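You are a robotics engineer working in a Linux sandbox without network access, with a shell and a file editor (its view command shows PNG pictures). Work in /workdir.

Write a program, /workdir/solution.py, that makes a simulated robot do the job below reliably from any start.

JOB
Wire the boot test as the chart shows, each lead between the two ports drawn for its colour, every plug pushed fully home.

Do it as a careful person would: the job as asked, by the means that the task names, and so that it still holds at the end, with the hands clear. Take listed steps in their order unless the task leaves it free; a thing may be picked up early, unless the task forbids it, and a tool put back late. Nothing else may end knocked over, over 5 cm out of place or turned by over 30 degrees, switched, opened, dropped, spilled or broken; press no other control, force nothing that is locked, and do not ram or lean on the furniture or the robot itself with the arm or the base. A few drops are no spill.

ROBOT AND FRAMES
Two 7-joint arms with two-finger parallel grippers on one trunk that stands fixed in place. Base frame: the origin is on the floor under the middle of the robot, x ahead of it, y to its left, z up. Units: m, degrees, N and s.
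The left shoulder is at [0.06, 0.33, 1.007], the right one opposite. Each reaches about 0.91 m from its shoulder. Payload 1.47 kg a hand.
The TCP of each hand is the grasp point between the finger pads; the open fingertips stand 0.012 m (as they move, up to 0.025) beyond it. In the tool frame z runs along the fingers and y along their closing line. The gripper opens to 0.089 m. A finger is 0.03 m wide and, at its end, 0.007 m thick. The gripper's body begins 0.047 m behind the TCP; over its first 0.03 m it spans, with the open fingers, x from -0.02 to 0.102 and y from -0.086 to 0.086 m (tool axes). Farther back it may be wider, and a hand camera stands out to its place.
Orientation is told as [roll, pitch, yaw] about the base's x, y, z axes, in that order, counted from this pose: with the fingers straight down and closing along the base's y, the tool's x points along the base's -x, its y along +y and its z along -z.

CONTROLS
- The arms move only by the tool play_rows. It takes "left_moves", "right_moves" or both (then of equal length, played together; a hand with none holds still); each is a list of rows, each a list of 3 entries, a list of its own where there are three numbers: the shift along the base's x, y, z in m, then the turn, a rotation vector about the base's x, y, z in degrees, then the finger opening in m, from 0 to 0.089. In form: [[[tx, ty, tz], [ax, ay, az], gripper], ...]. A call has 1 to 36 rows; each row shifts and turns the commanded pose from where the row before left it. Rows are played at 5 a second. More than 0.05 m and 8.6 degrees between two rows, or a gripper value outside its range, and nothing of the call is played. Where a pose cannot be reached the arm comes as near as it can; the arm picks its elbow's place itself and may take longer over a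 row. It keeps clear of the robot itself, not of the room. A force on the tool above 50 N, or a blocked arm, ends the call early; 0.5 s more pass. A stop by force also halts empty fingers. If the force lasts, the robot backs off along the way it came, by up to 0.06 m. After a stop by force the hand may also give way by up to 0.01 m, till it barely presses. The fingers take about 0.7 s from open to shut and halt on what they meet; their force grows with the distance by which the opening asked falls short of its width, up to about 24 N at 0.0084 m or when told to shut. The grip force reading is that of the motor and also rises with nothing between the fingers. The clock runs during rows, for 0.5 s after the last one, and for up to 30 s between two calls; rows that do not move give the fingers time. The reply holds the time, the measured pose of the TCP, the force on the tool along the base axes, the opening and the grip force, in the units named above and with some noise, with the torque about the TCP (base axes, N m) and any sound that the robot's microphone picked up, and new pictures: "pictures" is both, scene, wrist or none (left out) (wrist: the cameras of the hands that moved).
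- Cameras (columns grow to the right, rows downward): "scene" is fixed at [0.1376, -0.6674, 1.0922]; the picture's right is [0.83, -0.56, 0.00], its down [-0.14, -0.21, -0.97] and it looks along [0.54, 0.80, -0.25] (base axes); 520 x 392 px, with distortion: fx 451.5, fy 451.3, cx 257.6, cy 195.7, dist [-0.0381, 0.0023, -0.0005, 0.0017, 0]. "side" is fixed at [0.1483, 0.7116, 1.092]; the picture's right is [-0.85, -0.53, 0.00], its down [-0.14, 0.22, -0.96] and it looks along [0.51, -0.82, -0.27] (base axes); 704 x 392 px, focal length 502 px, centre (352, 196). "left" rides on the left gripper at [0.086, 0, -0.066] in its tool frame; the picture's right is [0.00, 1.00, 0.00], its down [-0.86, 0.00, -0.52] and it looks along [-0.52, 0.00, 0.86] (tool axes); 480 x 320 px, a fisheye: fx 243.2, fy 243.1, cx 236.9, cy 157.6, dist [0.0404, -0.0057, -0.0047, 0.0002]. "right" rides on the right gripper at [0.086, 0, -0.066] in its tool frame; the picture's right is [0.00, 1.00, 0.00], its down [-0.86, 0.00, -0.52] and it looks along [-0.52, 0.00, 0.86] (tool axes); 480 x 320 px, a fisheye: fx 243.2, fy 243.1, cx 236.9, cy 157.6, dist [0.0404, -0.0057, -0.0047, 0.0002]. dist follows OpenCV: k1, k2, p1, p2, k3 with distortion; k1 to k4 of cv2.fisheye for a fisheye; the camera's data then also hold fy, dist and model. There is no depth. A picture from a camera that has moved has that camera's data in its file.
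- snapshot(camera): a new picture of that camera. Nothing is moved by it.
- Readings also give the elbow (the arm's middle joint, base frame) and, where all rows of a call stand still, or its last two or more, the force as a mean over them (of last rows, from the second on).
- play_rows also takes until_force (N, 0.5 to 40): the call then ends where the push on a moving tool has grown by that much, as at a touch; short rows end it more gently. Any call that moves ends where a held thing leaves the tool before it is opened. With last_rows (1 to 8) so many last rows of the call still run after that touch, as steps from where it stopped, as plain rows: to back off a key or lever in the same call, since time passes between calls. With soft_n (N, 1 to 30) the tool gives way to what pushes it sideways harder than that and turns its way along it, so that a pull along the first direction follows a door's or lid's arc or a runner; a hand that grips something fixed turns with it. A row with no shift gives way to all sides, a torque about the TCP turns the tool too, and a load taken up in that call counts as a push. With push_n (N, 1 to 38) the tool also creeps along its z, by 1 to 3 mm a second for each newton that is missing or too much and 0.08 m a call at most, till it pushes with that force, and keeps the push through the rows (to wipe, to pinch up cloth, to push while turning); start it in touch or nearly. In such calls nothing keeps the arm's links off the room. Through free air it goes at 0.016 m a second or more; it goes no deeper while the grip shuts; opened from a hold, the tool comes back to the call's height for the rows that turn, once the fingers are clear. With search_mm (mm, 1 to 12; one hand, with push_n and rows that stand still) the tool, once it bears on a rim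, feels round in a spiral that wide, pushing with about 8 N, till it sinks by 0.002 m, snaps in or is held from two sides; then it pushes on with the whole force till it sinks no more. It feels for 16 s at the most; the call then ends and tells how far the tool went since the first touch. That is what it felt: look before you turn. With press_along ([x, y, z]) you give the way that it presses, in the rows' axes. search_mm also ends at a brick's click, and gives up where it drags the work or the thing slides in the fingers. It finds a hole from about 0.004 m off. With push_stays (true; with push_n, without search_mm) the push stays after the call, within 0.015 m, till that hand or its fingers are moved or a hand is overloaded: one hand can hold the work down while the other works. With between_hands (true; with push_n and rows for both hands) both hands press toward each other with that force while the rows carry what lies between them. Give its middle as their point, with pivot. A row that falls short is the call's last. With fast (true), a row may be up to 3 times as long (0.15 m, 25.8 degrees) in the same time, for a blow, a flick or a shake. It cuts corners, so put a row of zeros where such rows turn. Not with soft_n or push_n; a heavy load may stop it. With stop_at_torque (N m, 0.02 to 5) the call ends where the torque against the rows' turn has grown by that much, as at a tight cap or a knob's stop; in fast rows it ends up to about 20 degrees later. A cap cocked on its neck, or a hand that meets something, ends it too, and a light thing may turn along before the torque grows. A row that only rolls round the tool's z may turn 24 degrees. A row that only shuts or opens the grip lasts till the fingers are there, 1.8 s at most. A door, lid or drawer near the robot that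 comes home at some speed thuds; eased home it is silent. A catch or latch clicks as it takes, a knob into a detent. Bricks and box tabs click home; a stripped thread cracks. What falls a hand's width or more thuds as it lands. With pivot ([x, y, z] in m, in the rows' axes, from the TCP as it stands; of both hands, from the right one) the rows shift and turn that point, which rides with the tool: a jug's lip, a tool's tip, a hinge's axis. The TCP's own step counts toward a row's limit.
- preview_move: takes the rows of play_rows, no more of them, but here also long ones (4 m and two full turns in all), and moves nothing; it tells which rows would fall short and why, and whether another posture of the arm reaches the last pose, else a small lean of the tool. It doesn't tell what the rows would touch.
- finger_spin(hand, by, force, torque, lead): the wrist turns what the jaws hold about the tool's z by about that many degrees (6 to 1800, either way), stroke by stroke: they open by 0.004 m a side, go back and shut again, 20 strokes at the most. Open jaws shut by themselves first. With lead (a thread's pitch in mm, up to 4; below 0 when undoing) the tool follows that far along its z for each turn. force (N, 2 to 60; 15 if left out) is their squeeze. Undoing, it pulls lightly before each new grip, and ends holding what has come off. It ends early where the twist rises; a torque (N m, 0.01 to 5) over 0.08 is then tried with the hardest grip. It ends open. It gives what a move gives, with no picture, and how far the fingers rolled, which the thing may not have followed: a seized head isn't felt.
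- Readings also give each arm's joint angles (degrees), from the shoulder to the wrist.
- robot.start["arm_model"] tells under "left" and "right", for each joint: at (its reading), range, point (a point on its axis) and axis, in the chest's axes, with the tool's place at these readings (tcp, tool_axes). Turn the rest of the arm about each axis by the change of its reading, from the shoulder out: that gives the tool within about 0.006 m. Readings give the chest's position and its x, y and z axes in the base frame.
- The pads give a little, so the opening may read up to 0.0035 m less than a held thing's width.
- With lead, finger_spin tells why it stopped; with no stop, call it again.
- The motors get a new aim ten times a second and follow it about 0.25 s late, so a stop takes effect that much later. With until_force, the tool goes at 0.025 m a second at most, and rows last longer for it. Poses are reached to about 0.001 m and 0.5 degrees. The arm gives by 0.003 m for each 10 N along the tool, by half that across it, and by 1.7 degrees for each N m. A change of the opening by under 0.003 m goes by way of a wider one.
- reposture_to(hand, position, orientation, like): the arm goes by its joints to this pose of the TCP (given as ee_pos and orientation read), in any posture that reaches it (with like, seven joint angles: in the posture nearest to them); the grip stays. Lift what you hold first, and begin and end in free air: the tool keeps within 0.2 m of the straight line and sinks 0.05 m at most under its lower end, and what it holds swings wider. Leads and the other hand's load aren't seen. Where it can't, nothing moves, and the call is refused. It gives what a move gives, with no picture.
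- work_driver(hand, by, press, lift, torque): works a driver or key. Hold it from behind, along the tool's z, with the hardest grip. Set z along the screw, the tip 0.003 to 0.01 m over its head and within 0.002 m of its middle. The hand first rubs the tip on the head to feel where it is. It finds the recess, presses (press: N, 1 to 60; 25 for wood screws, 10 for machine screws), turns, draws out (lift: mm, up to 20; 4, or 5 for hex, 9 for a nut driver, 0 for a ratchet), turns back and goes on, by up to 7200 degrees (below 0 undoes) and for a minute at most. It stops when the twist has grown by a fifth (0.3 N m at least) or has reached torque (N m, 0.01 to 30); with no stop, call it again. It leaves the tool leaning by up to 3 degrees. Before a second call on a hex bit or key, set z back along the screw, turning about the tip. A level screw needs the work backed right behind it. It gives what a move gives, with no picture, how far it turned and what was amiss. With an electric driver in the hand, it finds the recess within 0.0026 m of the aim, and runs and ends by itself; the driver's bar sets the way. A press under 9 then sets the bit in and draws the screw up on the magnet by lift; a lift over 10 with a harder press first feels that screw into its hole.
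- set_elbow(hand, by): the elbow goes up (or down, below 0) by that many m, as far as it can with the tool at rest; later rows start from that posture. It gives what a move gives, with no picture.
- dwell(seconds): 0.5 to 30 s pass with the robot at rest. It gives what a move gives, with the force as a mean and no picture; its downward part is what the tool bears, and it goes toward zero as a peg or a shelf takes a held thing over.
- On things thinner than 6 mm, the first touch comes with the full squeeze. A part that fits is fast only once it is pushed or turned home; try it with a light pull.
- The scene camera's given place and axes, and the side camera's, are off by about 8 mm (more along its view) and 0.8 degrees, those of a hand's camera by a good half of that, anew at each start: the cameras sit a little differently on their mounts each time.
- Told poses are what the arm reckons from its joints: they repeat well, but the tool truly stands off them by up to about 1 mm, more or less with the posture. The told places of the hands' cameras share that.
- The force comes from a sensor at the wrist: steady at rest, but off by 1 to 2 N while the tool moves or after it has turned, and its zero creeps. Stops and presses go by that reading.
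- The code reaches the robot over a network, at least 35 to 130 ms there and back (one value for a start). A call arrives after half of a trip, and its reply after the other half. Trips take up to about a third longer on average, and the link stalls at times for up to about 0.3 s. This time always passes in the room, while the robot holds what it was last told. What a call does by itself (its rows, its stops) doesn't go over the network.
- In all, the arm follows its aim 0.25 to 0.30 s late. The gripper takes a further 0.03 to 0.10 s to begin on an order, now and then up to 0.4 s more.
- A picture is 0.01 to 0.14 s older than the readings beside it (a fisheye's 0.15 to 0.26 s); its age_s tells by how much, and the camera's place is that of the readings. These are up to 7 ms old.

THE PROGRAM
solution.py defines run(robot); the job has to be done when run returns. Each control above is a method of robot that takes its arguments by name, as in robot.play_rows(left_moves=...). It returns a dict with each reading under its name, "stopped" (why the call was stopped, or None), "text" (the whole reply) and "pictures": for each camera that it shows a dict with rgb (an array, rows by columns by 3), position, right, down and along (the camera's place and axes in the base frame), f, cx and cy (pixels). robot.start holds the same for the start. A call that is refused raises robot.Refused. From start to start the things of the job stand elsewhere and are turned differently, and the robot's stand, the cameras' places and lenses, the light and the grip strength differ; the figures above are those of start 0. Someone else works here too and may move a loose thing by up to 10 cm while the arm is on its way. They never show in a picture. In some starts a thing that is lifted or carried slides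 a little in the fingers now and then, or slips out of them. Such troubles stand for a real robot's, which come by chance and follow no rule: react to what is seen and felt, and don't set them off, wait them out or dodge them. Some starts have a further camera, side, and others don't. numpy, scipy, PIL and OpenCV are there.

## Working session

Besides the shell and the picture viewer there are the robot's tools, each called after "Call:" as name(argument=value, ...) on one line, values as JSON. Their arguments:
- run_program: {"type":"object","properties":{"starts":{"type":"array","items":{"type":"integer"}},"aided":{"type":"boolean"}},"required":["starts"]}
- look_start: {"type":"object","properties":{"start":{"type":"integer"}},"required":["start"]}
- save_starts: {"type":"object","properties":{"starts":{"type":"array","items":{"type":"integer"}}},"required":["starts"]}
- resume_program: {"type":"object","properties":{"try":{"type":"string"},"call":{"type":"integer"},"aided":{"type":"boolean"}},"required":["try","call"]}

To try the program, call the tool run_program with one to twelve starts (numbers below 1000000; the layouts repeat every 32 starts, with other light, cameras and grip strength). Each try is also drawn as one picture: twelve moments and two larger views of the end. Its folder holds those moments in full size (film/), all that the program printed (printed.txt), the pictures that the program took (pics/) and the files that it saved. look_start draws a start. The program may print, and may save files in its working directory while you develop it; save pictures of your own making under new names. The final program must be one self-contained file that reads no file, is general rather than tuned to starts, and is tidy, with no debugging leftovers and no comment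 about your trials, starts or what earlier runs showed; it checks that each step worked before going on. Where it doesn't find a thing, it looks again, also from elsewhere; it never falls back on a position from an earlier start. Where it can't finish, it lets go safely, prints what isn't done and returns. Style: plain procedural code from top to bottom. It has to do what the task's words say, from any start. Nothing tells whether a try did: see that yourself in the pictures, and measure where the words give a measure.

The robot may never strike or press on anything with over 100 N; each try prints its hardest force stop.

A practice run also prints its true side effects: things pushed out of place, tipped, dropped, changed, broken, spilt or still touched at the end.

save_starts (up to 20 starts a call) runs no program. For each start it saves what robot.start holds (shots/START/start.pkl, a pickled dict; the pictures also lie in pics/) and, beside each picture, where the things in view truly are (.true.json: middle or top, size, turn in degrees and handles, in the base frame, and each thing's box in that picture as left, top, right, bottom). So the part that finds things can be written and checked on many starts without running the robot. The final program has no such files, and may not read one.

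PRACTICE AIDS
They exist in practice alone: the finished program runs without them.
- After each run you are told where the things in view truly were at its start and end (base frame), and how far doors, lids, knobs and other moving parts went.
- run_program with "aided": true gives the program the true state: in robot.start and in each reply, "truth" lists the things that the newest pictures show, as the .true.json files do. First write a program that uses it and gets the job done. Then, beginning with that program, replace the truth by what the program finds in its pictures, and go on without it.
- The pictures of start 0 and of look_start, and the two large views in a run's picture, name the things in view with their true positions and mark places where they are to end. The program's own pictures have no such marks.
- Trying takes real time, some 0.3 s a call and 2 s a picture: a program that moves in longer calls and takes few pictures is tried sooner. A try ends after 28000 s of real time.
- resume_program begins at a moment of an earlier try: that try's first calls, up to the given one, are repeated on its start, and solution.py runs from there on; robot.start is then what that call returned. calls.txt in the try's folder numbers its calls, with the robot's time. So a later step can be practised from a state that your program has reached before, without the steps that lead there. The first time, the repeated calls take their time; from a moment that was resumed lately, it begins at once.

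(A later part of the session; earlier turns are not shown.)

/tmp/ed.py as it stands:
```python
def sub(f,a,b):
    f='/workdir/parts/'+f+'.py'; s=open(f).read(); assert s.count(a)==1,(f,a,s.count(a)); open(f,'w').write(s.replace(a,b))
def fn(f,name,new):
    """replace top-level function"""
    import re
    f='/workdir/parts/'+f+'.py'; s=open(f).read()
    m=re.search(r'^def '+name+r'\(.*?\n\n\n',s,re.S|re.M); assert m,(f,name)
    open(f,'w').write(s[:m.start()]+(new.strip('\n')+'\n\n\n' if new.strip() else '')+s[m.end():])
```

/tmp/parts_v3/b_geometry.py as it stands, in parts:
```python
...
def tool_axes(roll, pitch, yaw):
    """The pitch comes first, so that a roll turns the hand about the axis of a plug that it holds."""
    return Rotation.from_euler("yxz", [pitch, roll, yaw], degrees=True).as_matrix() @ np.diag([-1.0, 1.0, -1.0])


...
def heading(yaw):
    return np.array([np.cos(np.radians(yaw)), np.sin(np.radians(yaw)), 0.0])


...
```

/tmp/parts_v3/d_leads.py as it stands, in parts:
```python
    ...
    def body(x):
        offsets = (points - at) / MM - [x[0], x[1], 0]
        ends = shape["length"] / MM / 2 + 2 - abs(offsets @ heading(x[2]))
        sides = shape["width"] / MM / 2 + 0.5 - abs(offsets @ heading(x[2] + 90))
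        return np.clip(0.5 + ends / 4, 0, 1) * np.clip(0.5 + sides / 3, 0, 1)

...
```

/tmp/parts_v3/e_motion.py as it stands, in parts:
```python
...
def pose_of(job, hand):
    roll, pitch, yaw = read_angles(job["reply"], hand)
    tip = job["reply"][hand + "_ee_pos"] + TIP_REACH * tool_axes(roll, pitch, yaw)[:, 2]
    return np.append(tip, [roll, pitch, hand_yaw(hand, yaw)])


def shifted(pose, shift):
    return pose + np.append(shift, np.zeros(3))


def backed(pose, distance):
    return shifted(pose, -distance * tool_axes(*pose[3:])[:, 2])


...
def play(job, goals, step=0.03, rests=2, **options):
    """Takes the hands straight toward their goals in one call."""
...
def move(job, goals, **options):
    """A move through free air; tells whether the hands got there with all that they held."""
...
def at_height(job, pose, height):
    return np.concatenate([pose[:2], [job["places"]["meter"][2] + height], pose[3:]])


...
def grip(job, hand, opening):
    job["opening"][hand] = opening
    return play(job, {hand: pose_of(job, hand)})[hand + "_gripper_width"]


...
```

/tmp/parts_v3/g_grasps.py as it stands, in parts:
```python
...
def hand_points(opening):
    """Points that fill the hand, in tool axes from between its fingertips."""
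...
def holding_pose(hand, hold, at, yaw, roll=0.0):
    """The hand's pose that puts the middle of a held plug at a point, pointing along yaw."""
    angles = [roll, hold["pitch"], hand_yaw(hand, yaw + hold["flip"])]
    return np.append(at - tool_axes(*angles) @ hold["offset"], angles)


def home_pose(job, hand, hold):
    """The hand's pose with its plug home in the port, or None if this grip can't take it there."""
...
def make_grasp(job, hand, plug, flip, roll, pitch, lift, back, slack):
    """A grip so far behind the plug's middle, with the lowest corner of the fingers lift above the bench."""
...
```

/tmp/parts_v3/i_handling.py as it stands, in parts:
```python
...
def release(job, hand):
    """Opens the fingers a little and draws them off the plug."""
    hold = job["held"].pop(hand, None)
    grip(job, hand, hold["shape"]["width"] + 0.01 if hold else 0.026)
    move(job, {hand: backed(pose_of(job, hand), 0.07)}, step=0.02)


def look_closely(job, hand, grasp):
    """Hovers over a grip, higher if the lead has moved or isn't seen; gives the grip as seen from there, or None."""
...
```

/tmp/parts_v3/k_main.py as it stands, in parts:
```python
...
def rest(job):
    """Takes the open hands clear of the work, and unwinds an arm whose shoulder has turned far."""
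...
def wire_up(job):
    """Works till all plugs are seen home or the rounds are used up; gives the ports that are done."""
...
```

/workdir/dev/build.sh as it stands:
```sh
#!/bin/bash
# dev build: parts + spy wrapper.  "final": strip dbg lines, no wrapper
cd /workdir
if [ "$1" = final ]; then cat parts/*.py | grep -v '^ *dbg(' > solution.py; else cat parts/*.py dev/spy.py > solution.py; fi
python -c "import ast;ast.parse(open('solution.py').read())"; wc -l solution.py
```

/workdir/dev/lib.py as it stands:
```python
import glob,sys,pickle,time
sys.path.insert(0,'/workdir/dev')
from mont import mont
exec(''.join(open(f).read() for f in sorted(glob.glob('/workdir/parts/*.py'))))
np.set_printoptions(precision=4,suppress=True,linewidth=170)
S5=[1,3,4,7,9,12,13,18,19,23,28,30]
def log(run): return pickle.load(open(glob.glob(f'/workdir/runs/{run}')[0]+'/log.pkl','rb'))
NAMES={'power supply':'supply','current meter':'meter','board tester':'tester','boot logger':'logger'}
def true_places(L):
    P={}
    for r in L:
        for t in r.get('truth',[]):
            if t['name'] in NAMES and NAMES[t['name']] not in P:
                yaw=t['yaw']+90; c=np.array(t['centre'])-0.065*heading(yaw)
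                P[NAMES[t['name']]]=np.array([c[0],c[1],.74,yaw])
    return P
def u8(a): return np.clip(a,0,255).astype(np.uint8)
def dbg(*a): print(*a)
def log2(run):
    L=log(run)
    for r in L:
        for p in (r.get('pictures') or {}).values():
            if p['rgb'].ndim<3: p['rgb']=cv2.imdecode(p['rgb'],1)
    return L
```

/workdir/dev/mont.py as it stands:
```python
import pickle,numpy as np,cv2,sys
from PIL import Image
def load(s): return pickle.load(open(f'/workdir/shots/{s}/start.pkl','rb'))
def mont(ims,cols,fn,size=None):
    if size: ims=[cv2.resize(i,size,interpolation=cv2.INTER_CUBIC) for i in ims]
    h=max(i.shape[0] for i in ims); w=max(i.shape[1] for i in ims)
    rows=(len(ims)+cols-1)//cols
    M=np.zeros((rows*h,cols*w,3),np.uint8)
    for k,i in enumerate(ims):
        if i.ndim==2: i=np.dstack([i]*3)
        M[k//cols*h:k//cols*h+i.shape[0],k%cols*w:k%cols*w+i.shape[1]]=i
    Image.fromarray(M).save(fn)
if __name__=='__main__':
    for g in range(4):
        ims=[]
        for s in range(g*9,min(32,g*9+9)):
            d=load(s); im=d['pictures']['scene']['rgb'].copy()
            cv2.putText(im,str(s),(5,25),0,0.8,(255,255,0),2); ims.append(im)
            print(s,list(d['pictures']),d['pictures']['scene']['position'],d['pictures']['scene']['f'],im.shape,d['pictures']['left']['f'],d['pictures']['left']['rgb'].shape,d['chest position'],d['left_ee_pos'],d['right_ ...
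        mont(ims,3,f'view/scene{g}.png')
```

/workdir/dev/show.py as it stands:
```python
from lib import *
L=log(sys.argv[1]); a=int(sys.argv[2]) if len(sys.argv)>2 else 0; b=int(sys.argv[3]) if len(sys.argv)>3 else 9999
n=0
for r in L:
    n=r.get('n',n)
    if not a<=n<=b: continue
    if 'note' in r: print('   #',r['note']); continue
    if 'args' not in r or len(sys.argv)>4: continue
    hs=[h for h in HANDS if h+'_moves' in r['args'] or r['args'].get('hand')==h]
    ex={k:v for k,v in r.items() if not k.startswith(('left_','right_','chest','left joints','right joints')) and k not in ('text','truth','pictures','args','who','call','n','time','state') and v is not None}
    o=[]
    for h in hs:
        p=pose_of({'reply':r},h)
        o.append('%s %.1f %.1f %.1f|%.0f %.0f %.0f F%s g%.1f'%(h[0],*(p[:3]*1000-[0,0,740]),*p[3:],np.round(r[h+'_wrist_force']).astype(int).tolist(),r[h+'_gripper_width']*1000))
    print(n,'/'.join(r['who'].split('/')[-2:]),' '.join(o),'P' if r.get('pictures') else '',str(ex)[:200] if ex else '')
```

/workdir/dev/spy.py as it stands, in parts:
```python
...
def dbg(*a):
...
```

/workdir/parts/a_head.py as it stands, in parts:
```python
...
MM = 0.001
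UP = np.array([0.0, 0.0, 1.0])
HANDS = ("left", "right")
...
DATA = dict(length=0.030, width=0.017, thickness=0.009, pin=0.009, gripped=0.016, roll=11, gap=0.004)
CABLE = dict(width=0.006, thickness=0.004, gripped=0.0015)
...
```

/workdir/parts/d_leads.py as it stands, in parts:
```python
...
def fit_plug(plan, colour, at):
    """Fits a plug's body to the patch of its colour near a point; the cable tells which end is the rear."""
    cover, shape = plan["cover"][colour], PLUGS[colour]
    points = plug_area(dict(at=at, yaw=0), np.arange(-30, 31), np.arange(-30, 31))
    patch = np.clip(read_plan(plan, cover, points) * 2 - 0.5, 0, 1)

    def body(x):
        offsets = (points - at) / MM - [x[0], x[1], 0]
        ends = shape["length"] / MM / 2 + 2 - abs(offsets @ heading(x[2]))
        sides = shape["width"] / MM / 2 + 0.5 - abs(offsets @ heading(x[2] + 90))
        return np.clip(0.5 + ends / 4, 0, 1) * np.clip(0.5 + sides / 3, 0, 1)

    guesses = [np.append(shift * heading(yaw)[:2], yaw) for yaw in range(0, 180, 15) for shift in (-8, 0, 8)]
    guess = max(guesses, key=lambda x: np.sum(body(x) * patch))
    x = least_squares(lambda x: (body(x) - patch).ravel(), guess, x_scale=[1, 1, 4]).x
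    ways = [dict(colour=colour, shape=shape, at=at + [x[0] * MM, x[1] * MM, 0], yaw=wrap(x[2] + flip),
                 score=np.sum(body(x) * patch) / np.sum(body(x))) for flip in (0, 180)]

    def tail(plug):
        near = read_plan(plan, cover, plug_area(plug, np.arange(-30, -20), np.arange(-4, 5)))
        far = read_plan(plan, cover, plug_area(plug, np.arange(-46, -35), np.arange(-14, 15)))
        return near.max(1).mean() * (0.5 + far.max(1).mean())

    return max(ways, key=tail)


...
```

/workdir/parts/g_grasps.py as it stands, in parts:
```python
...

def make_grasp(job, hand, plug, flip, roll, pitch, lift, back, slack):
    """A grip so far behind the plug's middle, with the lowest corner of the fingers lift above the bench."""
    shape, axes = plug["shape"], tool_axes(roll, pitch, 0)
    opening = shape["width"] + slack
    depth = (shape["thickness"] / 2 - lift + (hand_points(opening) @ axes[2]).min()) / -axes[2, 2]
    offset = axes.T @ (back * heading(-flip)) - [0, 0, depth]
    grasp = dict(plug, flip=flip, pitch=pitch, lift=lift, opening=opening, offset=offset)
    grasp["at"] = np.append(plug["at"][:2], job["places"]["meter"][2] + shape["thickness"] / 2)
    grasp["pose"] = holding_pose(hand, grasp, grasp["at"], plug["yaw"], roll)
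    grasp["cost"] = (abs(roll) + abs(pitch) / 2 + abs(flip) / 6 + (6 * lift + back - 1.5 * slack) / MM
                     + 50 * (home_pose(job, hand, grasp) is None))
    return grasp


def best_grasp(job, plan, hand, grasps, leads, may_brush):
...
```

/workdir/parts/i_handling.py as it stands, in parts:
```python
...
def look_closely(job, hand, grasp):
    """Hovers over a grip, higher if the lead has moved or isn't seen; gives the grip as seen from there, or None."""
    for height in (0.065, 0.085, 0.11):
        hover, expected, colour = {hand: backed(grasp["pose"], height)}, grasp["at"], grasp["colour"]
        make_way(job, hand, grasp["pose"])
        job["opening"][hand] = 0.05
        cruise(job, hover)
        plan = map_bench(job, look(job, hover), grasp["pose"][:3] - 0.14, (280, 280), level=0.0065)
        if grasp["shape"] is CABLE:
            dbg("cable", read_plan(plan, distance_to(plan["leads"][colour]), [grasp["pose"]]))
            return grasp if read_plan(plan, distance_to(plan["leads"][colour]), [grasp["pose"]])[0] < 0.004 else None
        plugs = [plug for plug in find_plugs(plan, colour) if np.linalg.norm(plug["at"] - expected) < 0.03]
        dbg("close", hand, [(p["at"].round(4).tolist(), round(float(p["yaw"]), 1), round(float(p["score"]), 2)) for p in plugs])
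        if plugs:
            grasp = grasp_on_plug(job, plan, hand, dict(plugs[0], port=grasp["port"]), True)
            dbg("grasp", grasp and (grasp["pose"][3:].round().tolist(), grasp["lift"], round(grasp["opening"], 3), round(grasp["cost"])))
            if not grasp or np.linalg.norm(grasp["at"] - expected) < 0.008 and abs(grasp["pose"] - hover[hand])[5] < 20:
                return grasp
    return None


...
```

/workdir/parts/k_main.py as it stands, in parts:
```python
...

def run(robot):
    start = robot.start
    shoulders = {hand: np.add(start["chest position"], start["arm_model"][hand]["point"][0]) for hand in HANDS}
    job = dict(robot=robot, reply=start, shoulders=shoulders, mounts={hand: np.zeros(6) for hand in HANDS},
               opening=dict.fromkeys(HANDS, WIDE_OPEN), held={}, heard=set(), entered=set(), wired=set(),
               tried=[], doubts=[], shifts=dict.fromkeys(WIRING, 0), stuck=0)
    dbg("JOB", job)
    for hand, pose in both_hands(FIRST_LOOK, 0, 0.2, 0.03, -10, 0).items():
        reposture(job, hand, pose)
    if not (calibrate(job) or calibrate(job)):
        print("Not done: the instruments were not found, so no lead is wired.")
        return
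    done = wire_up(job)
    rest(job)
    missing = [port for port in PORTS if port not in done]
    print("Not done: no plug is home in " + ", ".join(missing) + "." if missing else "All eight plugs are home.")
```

```bash
cd /workdir; python dev/show.py 016_start71 182 190 | cut -c1-330;  python dev/show.py 016_start71 194 202 | cut -c1-200 | grep -v look/; python dev/show.py 016_start71 222 228 | cut -c1-200;  python dev/show.py 016_start71 432 439 | cut -c1-200; cd dev; python - <<'E'
from lib import *
import os
for d in sorted(glob.glob('/workdir/runs/01[2-6]*')):
    L=log(os.path.basename(d)); 
    prev=None
    for r in L:
        if 'n' not in r: continue
        if r.get('who','').endswith('take/grip'):
            h=[h for h in HANDS if h+'_moves' in r['args']][0]
            p=pose_of({'reply':r},h)
            T=[t for t in prev['truth'] if t['name']=='white plug' and np.linalg.norm(t['centre']-p[:3])<0.025]
            if T and (T[0]['foot_top_z'][1]>0.7495 or len(r['state']['wired']&{'logger DATA','tester DATA'})): print(d[-11:],r['n'],h,p[3:].round(),T[0]['foot_top_z'],T[0]['tilt'],r[h+'_gripper_width'])
        prev=r
E
```

```text
182 look/move l 574.9 93.1 110.6|-0 8 20 F[0, 0, 0] g88.8 r 575.6 -406.6 110.5|0 8 -20 F[0, 0, 0] g88.8 P 
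   # lead yellow [([-164.0, 173.0], 97, 0.83), ([-143.0, -139.0], -90, 0.85)] {'l': ([0.0, 0.0], 0, 0, -11), 'r': ([11.0, 0.0], 0, 0, 8)}
   # lead white [([-121.0, -46.0], 55, 0.89)] {'l': ([0.0, -15.0], 0, 0, 52)}
   # lead black [([-205.0, 172.0], 91, 0.84), ([-209.0, -306.0], -91, 0.83)] {'l': ([0.0, 0.0], 0, 0, -11), 'r': ([0.0, 0.0], 0, 0, -11)}
   # hinder wb wy yb yw cross yw
   # HANDLE white None l
183 cruise/move l 562.1 -107.4 126.3|0 -15 56 F[0, 0, 0] g50.1  
184 look/move l 562.3 -107.4 67.3|-0 -15 55 F[0, 0, 0] g50.1 P 
   # close left [([0.5778, -0.0824, 0.7473], 56.0, 0.8)]
   # grasp ([0.0, -15.0, 56.0], 0, 0.029, 52)
185 take/move l 562.9 -104.6 57.6|-0 -15 56 F[0, 0, 0] g28.9  
186 take/move l 567.2 -97.3 24.1|0 -15 56 F[0, 0, 0] g28.9  
187 <genexpr>/take l 570.3 -93.5 5.8|0 -15 56 F[0, 0, 2] g28.9  
   # landed [-0.2462, -0.4353, 1.0896]
188 take/grip l 572.6 -94.9 9.2|-0 -15 56 F[-2, 0, 4] g2.9  {'stopped': 'stopped in row 1 (left hand): the force on the tool passed its limit at 50 N (the readings are from after the stop); the commanded pose is now the measured one', 'stops so far': '1, the h
189 release/grip l 572.2 -94.4 9.9|-0 -15 56 F[0, 0, 0] g26.0  {'stops so far': '1, the hardest at 50 N'}
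190 release/move l 561.6 -109.8 75.9|-0 -15 56 F[0, 0, 0] g26.0  {'stops so far': '1, the hardest at 50 N'}
   # MISS left
   # lead yellow [([-174.0, 161.0], 108, 0.82), ([-142.0, -146.0], -96, 0.85)] {'l': ([0.0, 0.0], 0, 0, -11), 'r': ([11.0, 0.0], 0, 0, 8)}
   # lead white [([-95.0, -69.0], 18, 0.96)] {'r': ([6.0, 0.0], 0, 0, 2)}
   # lead black [([-205.0, 172.0], 91, 0.83), ([-208.0, -306.0], -91, 0.83)] {'l': ([0.0, 0.0], 0, 0, -11), 'r': ([0.0, 0.0], 0, 0, -11)}
   # hinder wb wy yb cross wy
   # HANDLE white None r
195 cruise/move l 569.2 181.5 125.6|0 0 45 F[0, 0, 0] g88.8  {'stops so far': '1, the hardest at 50 N'}
196 cruise/move r 600.4 -114.9 125.2|6 -0 18 F[0, 1, 1] g50.1  {'stops so far': '1, the hardest at 50 N'}
   # close right [([0.6021, -0.1054, 0.7473], 19.8, 0.93)]
   # grasp ([6.0, 0.0, 20.0], 0, 0.024, 2)
198 take/move r 597.6 -113.1 57.5|6 -0 20 F[0, 0, 1] g24.1  {'stops so far': '1, the hardest at 50 N'}
199 take/move r 596.2 -110.0 22.2|6 -0 20 F[0, 0, 0] g24.1  {'stops so far': '1, the hardest at 50 N'}
200 <genexpr>/take r 595.6 -107.5 3.1|6 0 20 F[0, 0, 2] g24.1  {'stops so far': '1, the hardest at 50 N'}
   # landed [0.1187, 0.0436, 0.3689]
201 take/grip r 595.8 -107.7 2.8|6 -0 20 F[0, -1, 2] g19.2  {'stops so far': '1, the hardest at 50 N'}
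202 release/grip r 595.1 -106.9 2.6|6 -0 20 F[0, 1, 2] g25.6  {'stops so far': '1, the hardest at 50 N'}
222 cruise/move r 596.5 -106.9 125.5|-0 0 20 F[0, 0, 0] g50.1  {'stops so far': '1, the hardest at 50 N'}
223 look/move r 595.2 -107.0 66.2|0 0 20 F[0, 0, 0] g50.1 P {'stops so far': '1, the hardest at 50 N'}
   # close right [([0.6, -0.1035, 0.7473], 21.3, 0.94)]
   # grasp ([0.0, 0.0, 21.0], 0, 0.023, -2)
224 take/move r 594.1 -105.9 55.4|0 0 21 F[0, 0, 0] g22.7  {'stops so far': '1, the hardest at 50 N'}
225 take/move r 593.7 -106.0 21.1|0 0 22 F[0, 0, 0] g22.7  {'stops so far': '1, the hardest at 50 N'}
226 <genexpr>/take r 593.9 -105.8 1.4|0 0 21 F[0, 0, 1] g22.7  {'stops so far': '1, the hardest at 50 N'}
   # landed [0.3842, 0.1958, 0.6087]
227 take/grip r 594.3 -106.3 1.4|-0 0 21 F[0, -1, 3] g18.9  {'stops so far': '1, the hardest at 50 N'}
228 release/grip r 593.4 -105.1 1.5|-0 0 21 F[-1, 2, 2] g26.4  {'stops so far': '1, the hardest at 50 N'}
432 look/move l 550.7 143.4 150.3|-0 5 60 F[0, 0, 0] g88.8 r 549.7 -456.6 150.5|0 6 -60 F[0, 0, 0] g88.8 P {'stops so far': '1, the hardest at 50 N'}
   # UNSEEN
   # lead white [([-148.0, -332.0], 1, 0.87)] {'r': ([0.0, 0.0], 0, 0, -11)}
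   # hinder  cross 
   # HANDLE white None r
433 cruise/move r 546.4 -368.1 125.0|-0 -0 1 F[0, 0, 0] g50.1  {'stops so far': '1, the hardest at 50 N'}
434 look/move r 545.6 -369.2 65.3|-0 0 1 F[0, 0, 0] g50.1 P {'stops so far': '1, the hardest at 50 N'}
   # close right [([0.556, -0.3693, 0.7467], 1.3, 0.92)]
   # grasp ([0.0, 0.0, 1.0], 0, 0.029, -11)
435 take/move r 549.2 -369.4 55.2|-0 0 2 F[0, 0, 0] g28.9  {'stops so far': '1, the hardest at 50 N'}
436 take/move r 548.9 -369.0 20.1|0 -0 1 F[0, 0, 0] g28.9  {'stops so far': '1, the hardest at 50 N'}
437 <genexpr>/take r 549.1 -369.3 0.9|0 -0 1 F[0, 0, 1] g28.9  {'stops so far': '1, the hardest at 50 N'}
   # landed [0.1845, 0.1202, 0.6588]
438 take/grip r 549.5 -370.2 1.1|0 -0 1 F[0, -1, 3] g18.9  {'stops so far': '1, the hardest at 50 N'}
439 release/grip r 548.7 -369.0 1.0|0 -0 1 F[0, 1, 2] g26.0  {'stops so far': '1, the hardest at 50 N'}
/012_start6 148 right [ 0. -0. 17.] [0.74, 0.75] 90 0.0172
/012_start7 119 right [  0.   0. -15.] [0.744, 0.753] 89 0.0168
/012_start7 176 left [-10.   0. 112.] [0.74, 0.75] 87 0.018
/012_start7 212 right [ 0. -0.  2.] [0.74, 0.749] 90 0.0168
/012_start9 145 right [ 0. -0.  7.] [0.74, 0.751] 87 0.0173
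013_start17 23 right [   0.    0. -109.] [0.74, 0.75] 89 0.0167
013_start18 256 right [ 0. -0. -1.] [0.74, 0.751] 90 0.0173
014_start24 158 right [ 0.  0. 20.] [0.74, 0.75] 90 0.0171
014_start25 93 right [ 0. -0.  8.] [0.739, 0.751] 87 0.0167
014_start27 88 right [  0.   0. -78.] [0.74, 0.75] 87 0.0173
014_start28 89 right [  0.   0. -80.] [0.74, 0.751] 87 0.0166
014_start30 229 right [-0. -0.  5.] [0.74, 0.751] 87 0.0172
015_start12 92 right [ 0. -0.  9.] [0.74, 0.751] 87 0.0172
015_start27 49 right [  0.   0. -77.] [0.74, 0.75] 87 0.0169
015_start28 49 right [  0.  -0. -80.] [0.74, 0.751] 87 0.017
016_start68 119 right [ 0. -0.  6.] [0.74, 0.753] 89 0.0178
016_start69 135 right [0. 0. 3.] [0.74, 0.752] 88 0.0173
016_start71 126 right [ 0. -0. -2.] [0.74, 0.753] 89 0.0189
016_start71 138 right [-0. -0. -1.] [0.74, 0.753] 89 0.0189
016_start71 150 right [-0.  0.  0.] [0.74, 0.753] 89 0.0189
016_start71 188 left [ -0. -15.  56.] [0.74, 0.752] 90 0.0029
016_start71 201 right [ 6. -0. 20.] [0.74, 0.754] 89 0.0192
016_start71 214 right [ 6.  0. 20.] [0.74, 0.755] 88 0.0192
016_start71 227 right [-0.  0. 21.] [0.74, 0.754] 89 0.0189
016_start71 417 right [ 0. -0. -2.] [0.739, 0.754] 86 0.0172
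016_start71 438 right [ 0. -0.  1.] [0.739, 0.758] 82 0.0189
016_start71 455 right [-0. -0. -1.] [0.739, 0.758] 82 0.0189
016_start71 472 right [-0.  0.  0.] [0.739, 0.758] 82 0.0189
016_start71 497 right [-0.  0. -1.] [0.739, 0.758] 82 0.0189
016_start71 514 right [ 0. -0. -1.] [0.739, 0.758] 82 0.0189
016_start71 531 right [ 0. -0. -1.] [0.739, 0.758] 82 0.0189
016_start71 556 right [ 0. -0. -1.] [0.739, 0.758] 82 0.0189
016_start71 573 right [-0. -0. -1.] [0.739, 0.758] 82 0.0189
016_start71 590 right [ 0. -0. -1.] [0.739, 0.758] 82 0.0189
016_start71 615 right [ 0. -0. -2.] [0.739, 0.758] 82 0.0189
016_start72 135 right [-0. -0. 15.] [0.74, 0.75] 90 0.0172
016_start73 145 right [0. 0. 9.] [0.739, 0.753] 83 0.0168
016_start76 209 right [  0.  -0. -17.] [0.74, 0.751] 90 0.0177
```

```bash
cd /workdir/dev; cat ed.py; python - <<'E'
from ed import *
sub('d_leads','''                 score=np.sum(body(x) * patch) / np.sum(body(x))) for flip in (0, 180)]''','''                 slant=0, score=np.sum(body(x) * patch) / np.sum(body(x))) for flip in (0, 180)]''')
fn('g_grasps','make_grasp','''def make_grasp(job, hand, plug, flip, roll, pitch, lift, back, slack):
    """A grip so far behind the plug's middle, with the lowest corner of the fingers lift above the bench."""
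    shape, axes = plug["shape"], tool_axes(roll, pitch, 0)
    opening = shape["width"] + slack
    height = (shape["thickness"] + shape["width"] * np.radians(abs(plug["slant"]))) / 2
    depth = (height - lift + (hand_points(opening) @ axes[2]).min()) / -axes[2, 2]
    offset = axes.T @ (back * heading(-flip)) - [0, 0, depth]
    grasp = dict(plug, flip=flip, pitch=pitch, lift=lift, opening=opening, offset=offset)
    grasp["at"] = np.append(plug["at"][:2], job["places"]["meter"][2] + height)
    grasp["pose"] = holding_pose(hand, grasp, grasp["at"], plug["yaw"], roll)
    grasp["cost"] = (abs(roll - plug["slant"]) + abs(pitch) / 2 + abs(flip) / 6 + (6 * lift + back - 1.5 * slack) / MM
                     + 50 * (home_pose(job, hand, grasp) is None))
    return grasp
''')
sub('g_grasps','''make_grasp(job, hand, plug, flip, roll, pitch, lift, back, slack)
              for''','''make_grasp(job, hand, plug, flip, plug["slant"] + roll, pitch, lift, back, slack)
              for''')
sub('i_handling','''dict(plugs[0], port=grasp["port"]), True)''','''dict(plugs[0], port=grasp["port"], slant=grasp["slant"]), True)''')
fn('i_handling','take','''def pinch(job, hand, grasp):
    """Lowers the fingers round a lead and shuts them; gives their opening, or 0 if they didn't get down."""
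    pose = grasp["pose"]
    job["opening"][hand] = grasp["opening"]
    if move(job, {hand: backed(pose, 0.055)}) and move(job, {hand: backed(pose, 0.02)}, step=0.015):
        # Pressing on the bench brings the fingers low enough for a thin cable, or for a rolled grip.
        press = 0.002 * (grasp["shape"] is CABLE) + 0.00018 * abs(pose[3] - grasp["slant"])
        play(job, {hand: shifted(pose, -press * UP)}, step=0.004, until_force=16)
    dbg("landed", (pose_of(job, hand) - pose)[:3] * 1000)
    return grip(job, hand, 0.0) if np.linalg.norm((pose_of(job, hand) - pose)[:3]) < 0.0035 else 0


def take(job, hand, planned):
    """Grips a lead that lies on the bench; tells whether it is held well."""
    shape = planned["shape"]
    # A flat plug that its cable holds aslant reads too wide. The hand is then rolled to meet its sides.
    for slant in (0, -16, 16) if shape is DATA else (0,):
        grasp = look_closely(job, hand, dict(planned, slant=slant))
        if not grasp:
            break
        width = pinch(job, hand, grasp)
        if shape["gripped"] < width < shape["width"] + 0.0015:
            pose = pose_of(job, hand)
            offset = tool_axes(*pose[3:]).T @ (grasp["at"] - pose[:3])
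            job["held"][hand] = dict(grasp, offset=offset * [1, 0, 1])
            return True
        dbg("WIDTH", width, slant)
        release(job, hand)
        if width < shape["width"]:
            break
    dbg("MISS", hand)
    job["tried"].append(planned["at"])
    return False
''')
sub('k_main','''def run(robot):''','''def let_go(job):
    """Lowers what the hands still hold till it rests, and opens them."""
    for hand in list(job["held"]):
        play(job, {hand: at_height(job, pose_of(job, hand), 0.002)}, step=0.004, until_force=8)
        release(job, hand)


def run(robot):''')
sub('k_main','''    done = wire_up(job)
    rest(job)
''','''    try:
        done = wire_up(job)
    except robot.Refused as refusal:
        print("Stopped, since a move was refused:", refusal)
        done = job["wired"]
        let_go(job)
    rest(job)
''')
E
grep -n "MISS\|UNSEEN" sum.py; cd ..; dev/build.sh; sed -n 1,5p runs/016_start71/calls.txt; sed -n 117,121p runs/016_start71/calls.txt | cut -c1-150
```

```text
def sub(f,a,b):
    f='/workdir/parts/'+f+'.py'; s=open(f).read(); assert s.count(a)==1,(f,a,s.count(a)); open(f,'w').write(s.replace(a,b))
def fn(f,name,new):
    """replace top-level function"""
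    import re
    f='/workdir/parts/'+f+'.py'; s=open(f).read()
    m=re.search(r'^def '+name+r'\(.*?\n\n\n',s,re.S|re.M); assert m,(f,name)
    open(f,'w').write(s[:m.start()]+(new.strip('\n')+'\n\n\n' if new.strip() else '')+s[m.end():])
1402 solution.py
1 1.4 s reposture_to
2 3.0 s reposture_to
3 4.7 s play_rows
4 8.6 s play_rows
5 13.0 s play_rows
117 260.7 s play_rows
118 263.8 s play_rows
119 265.9 s play_rows
120 268.2 s play_rows
121 273.8 s play_rows
```

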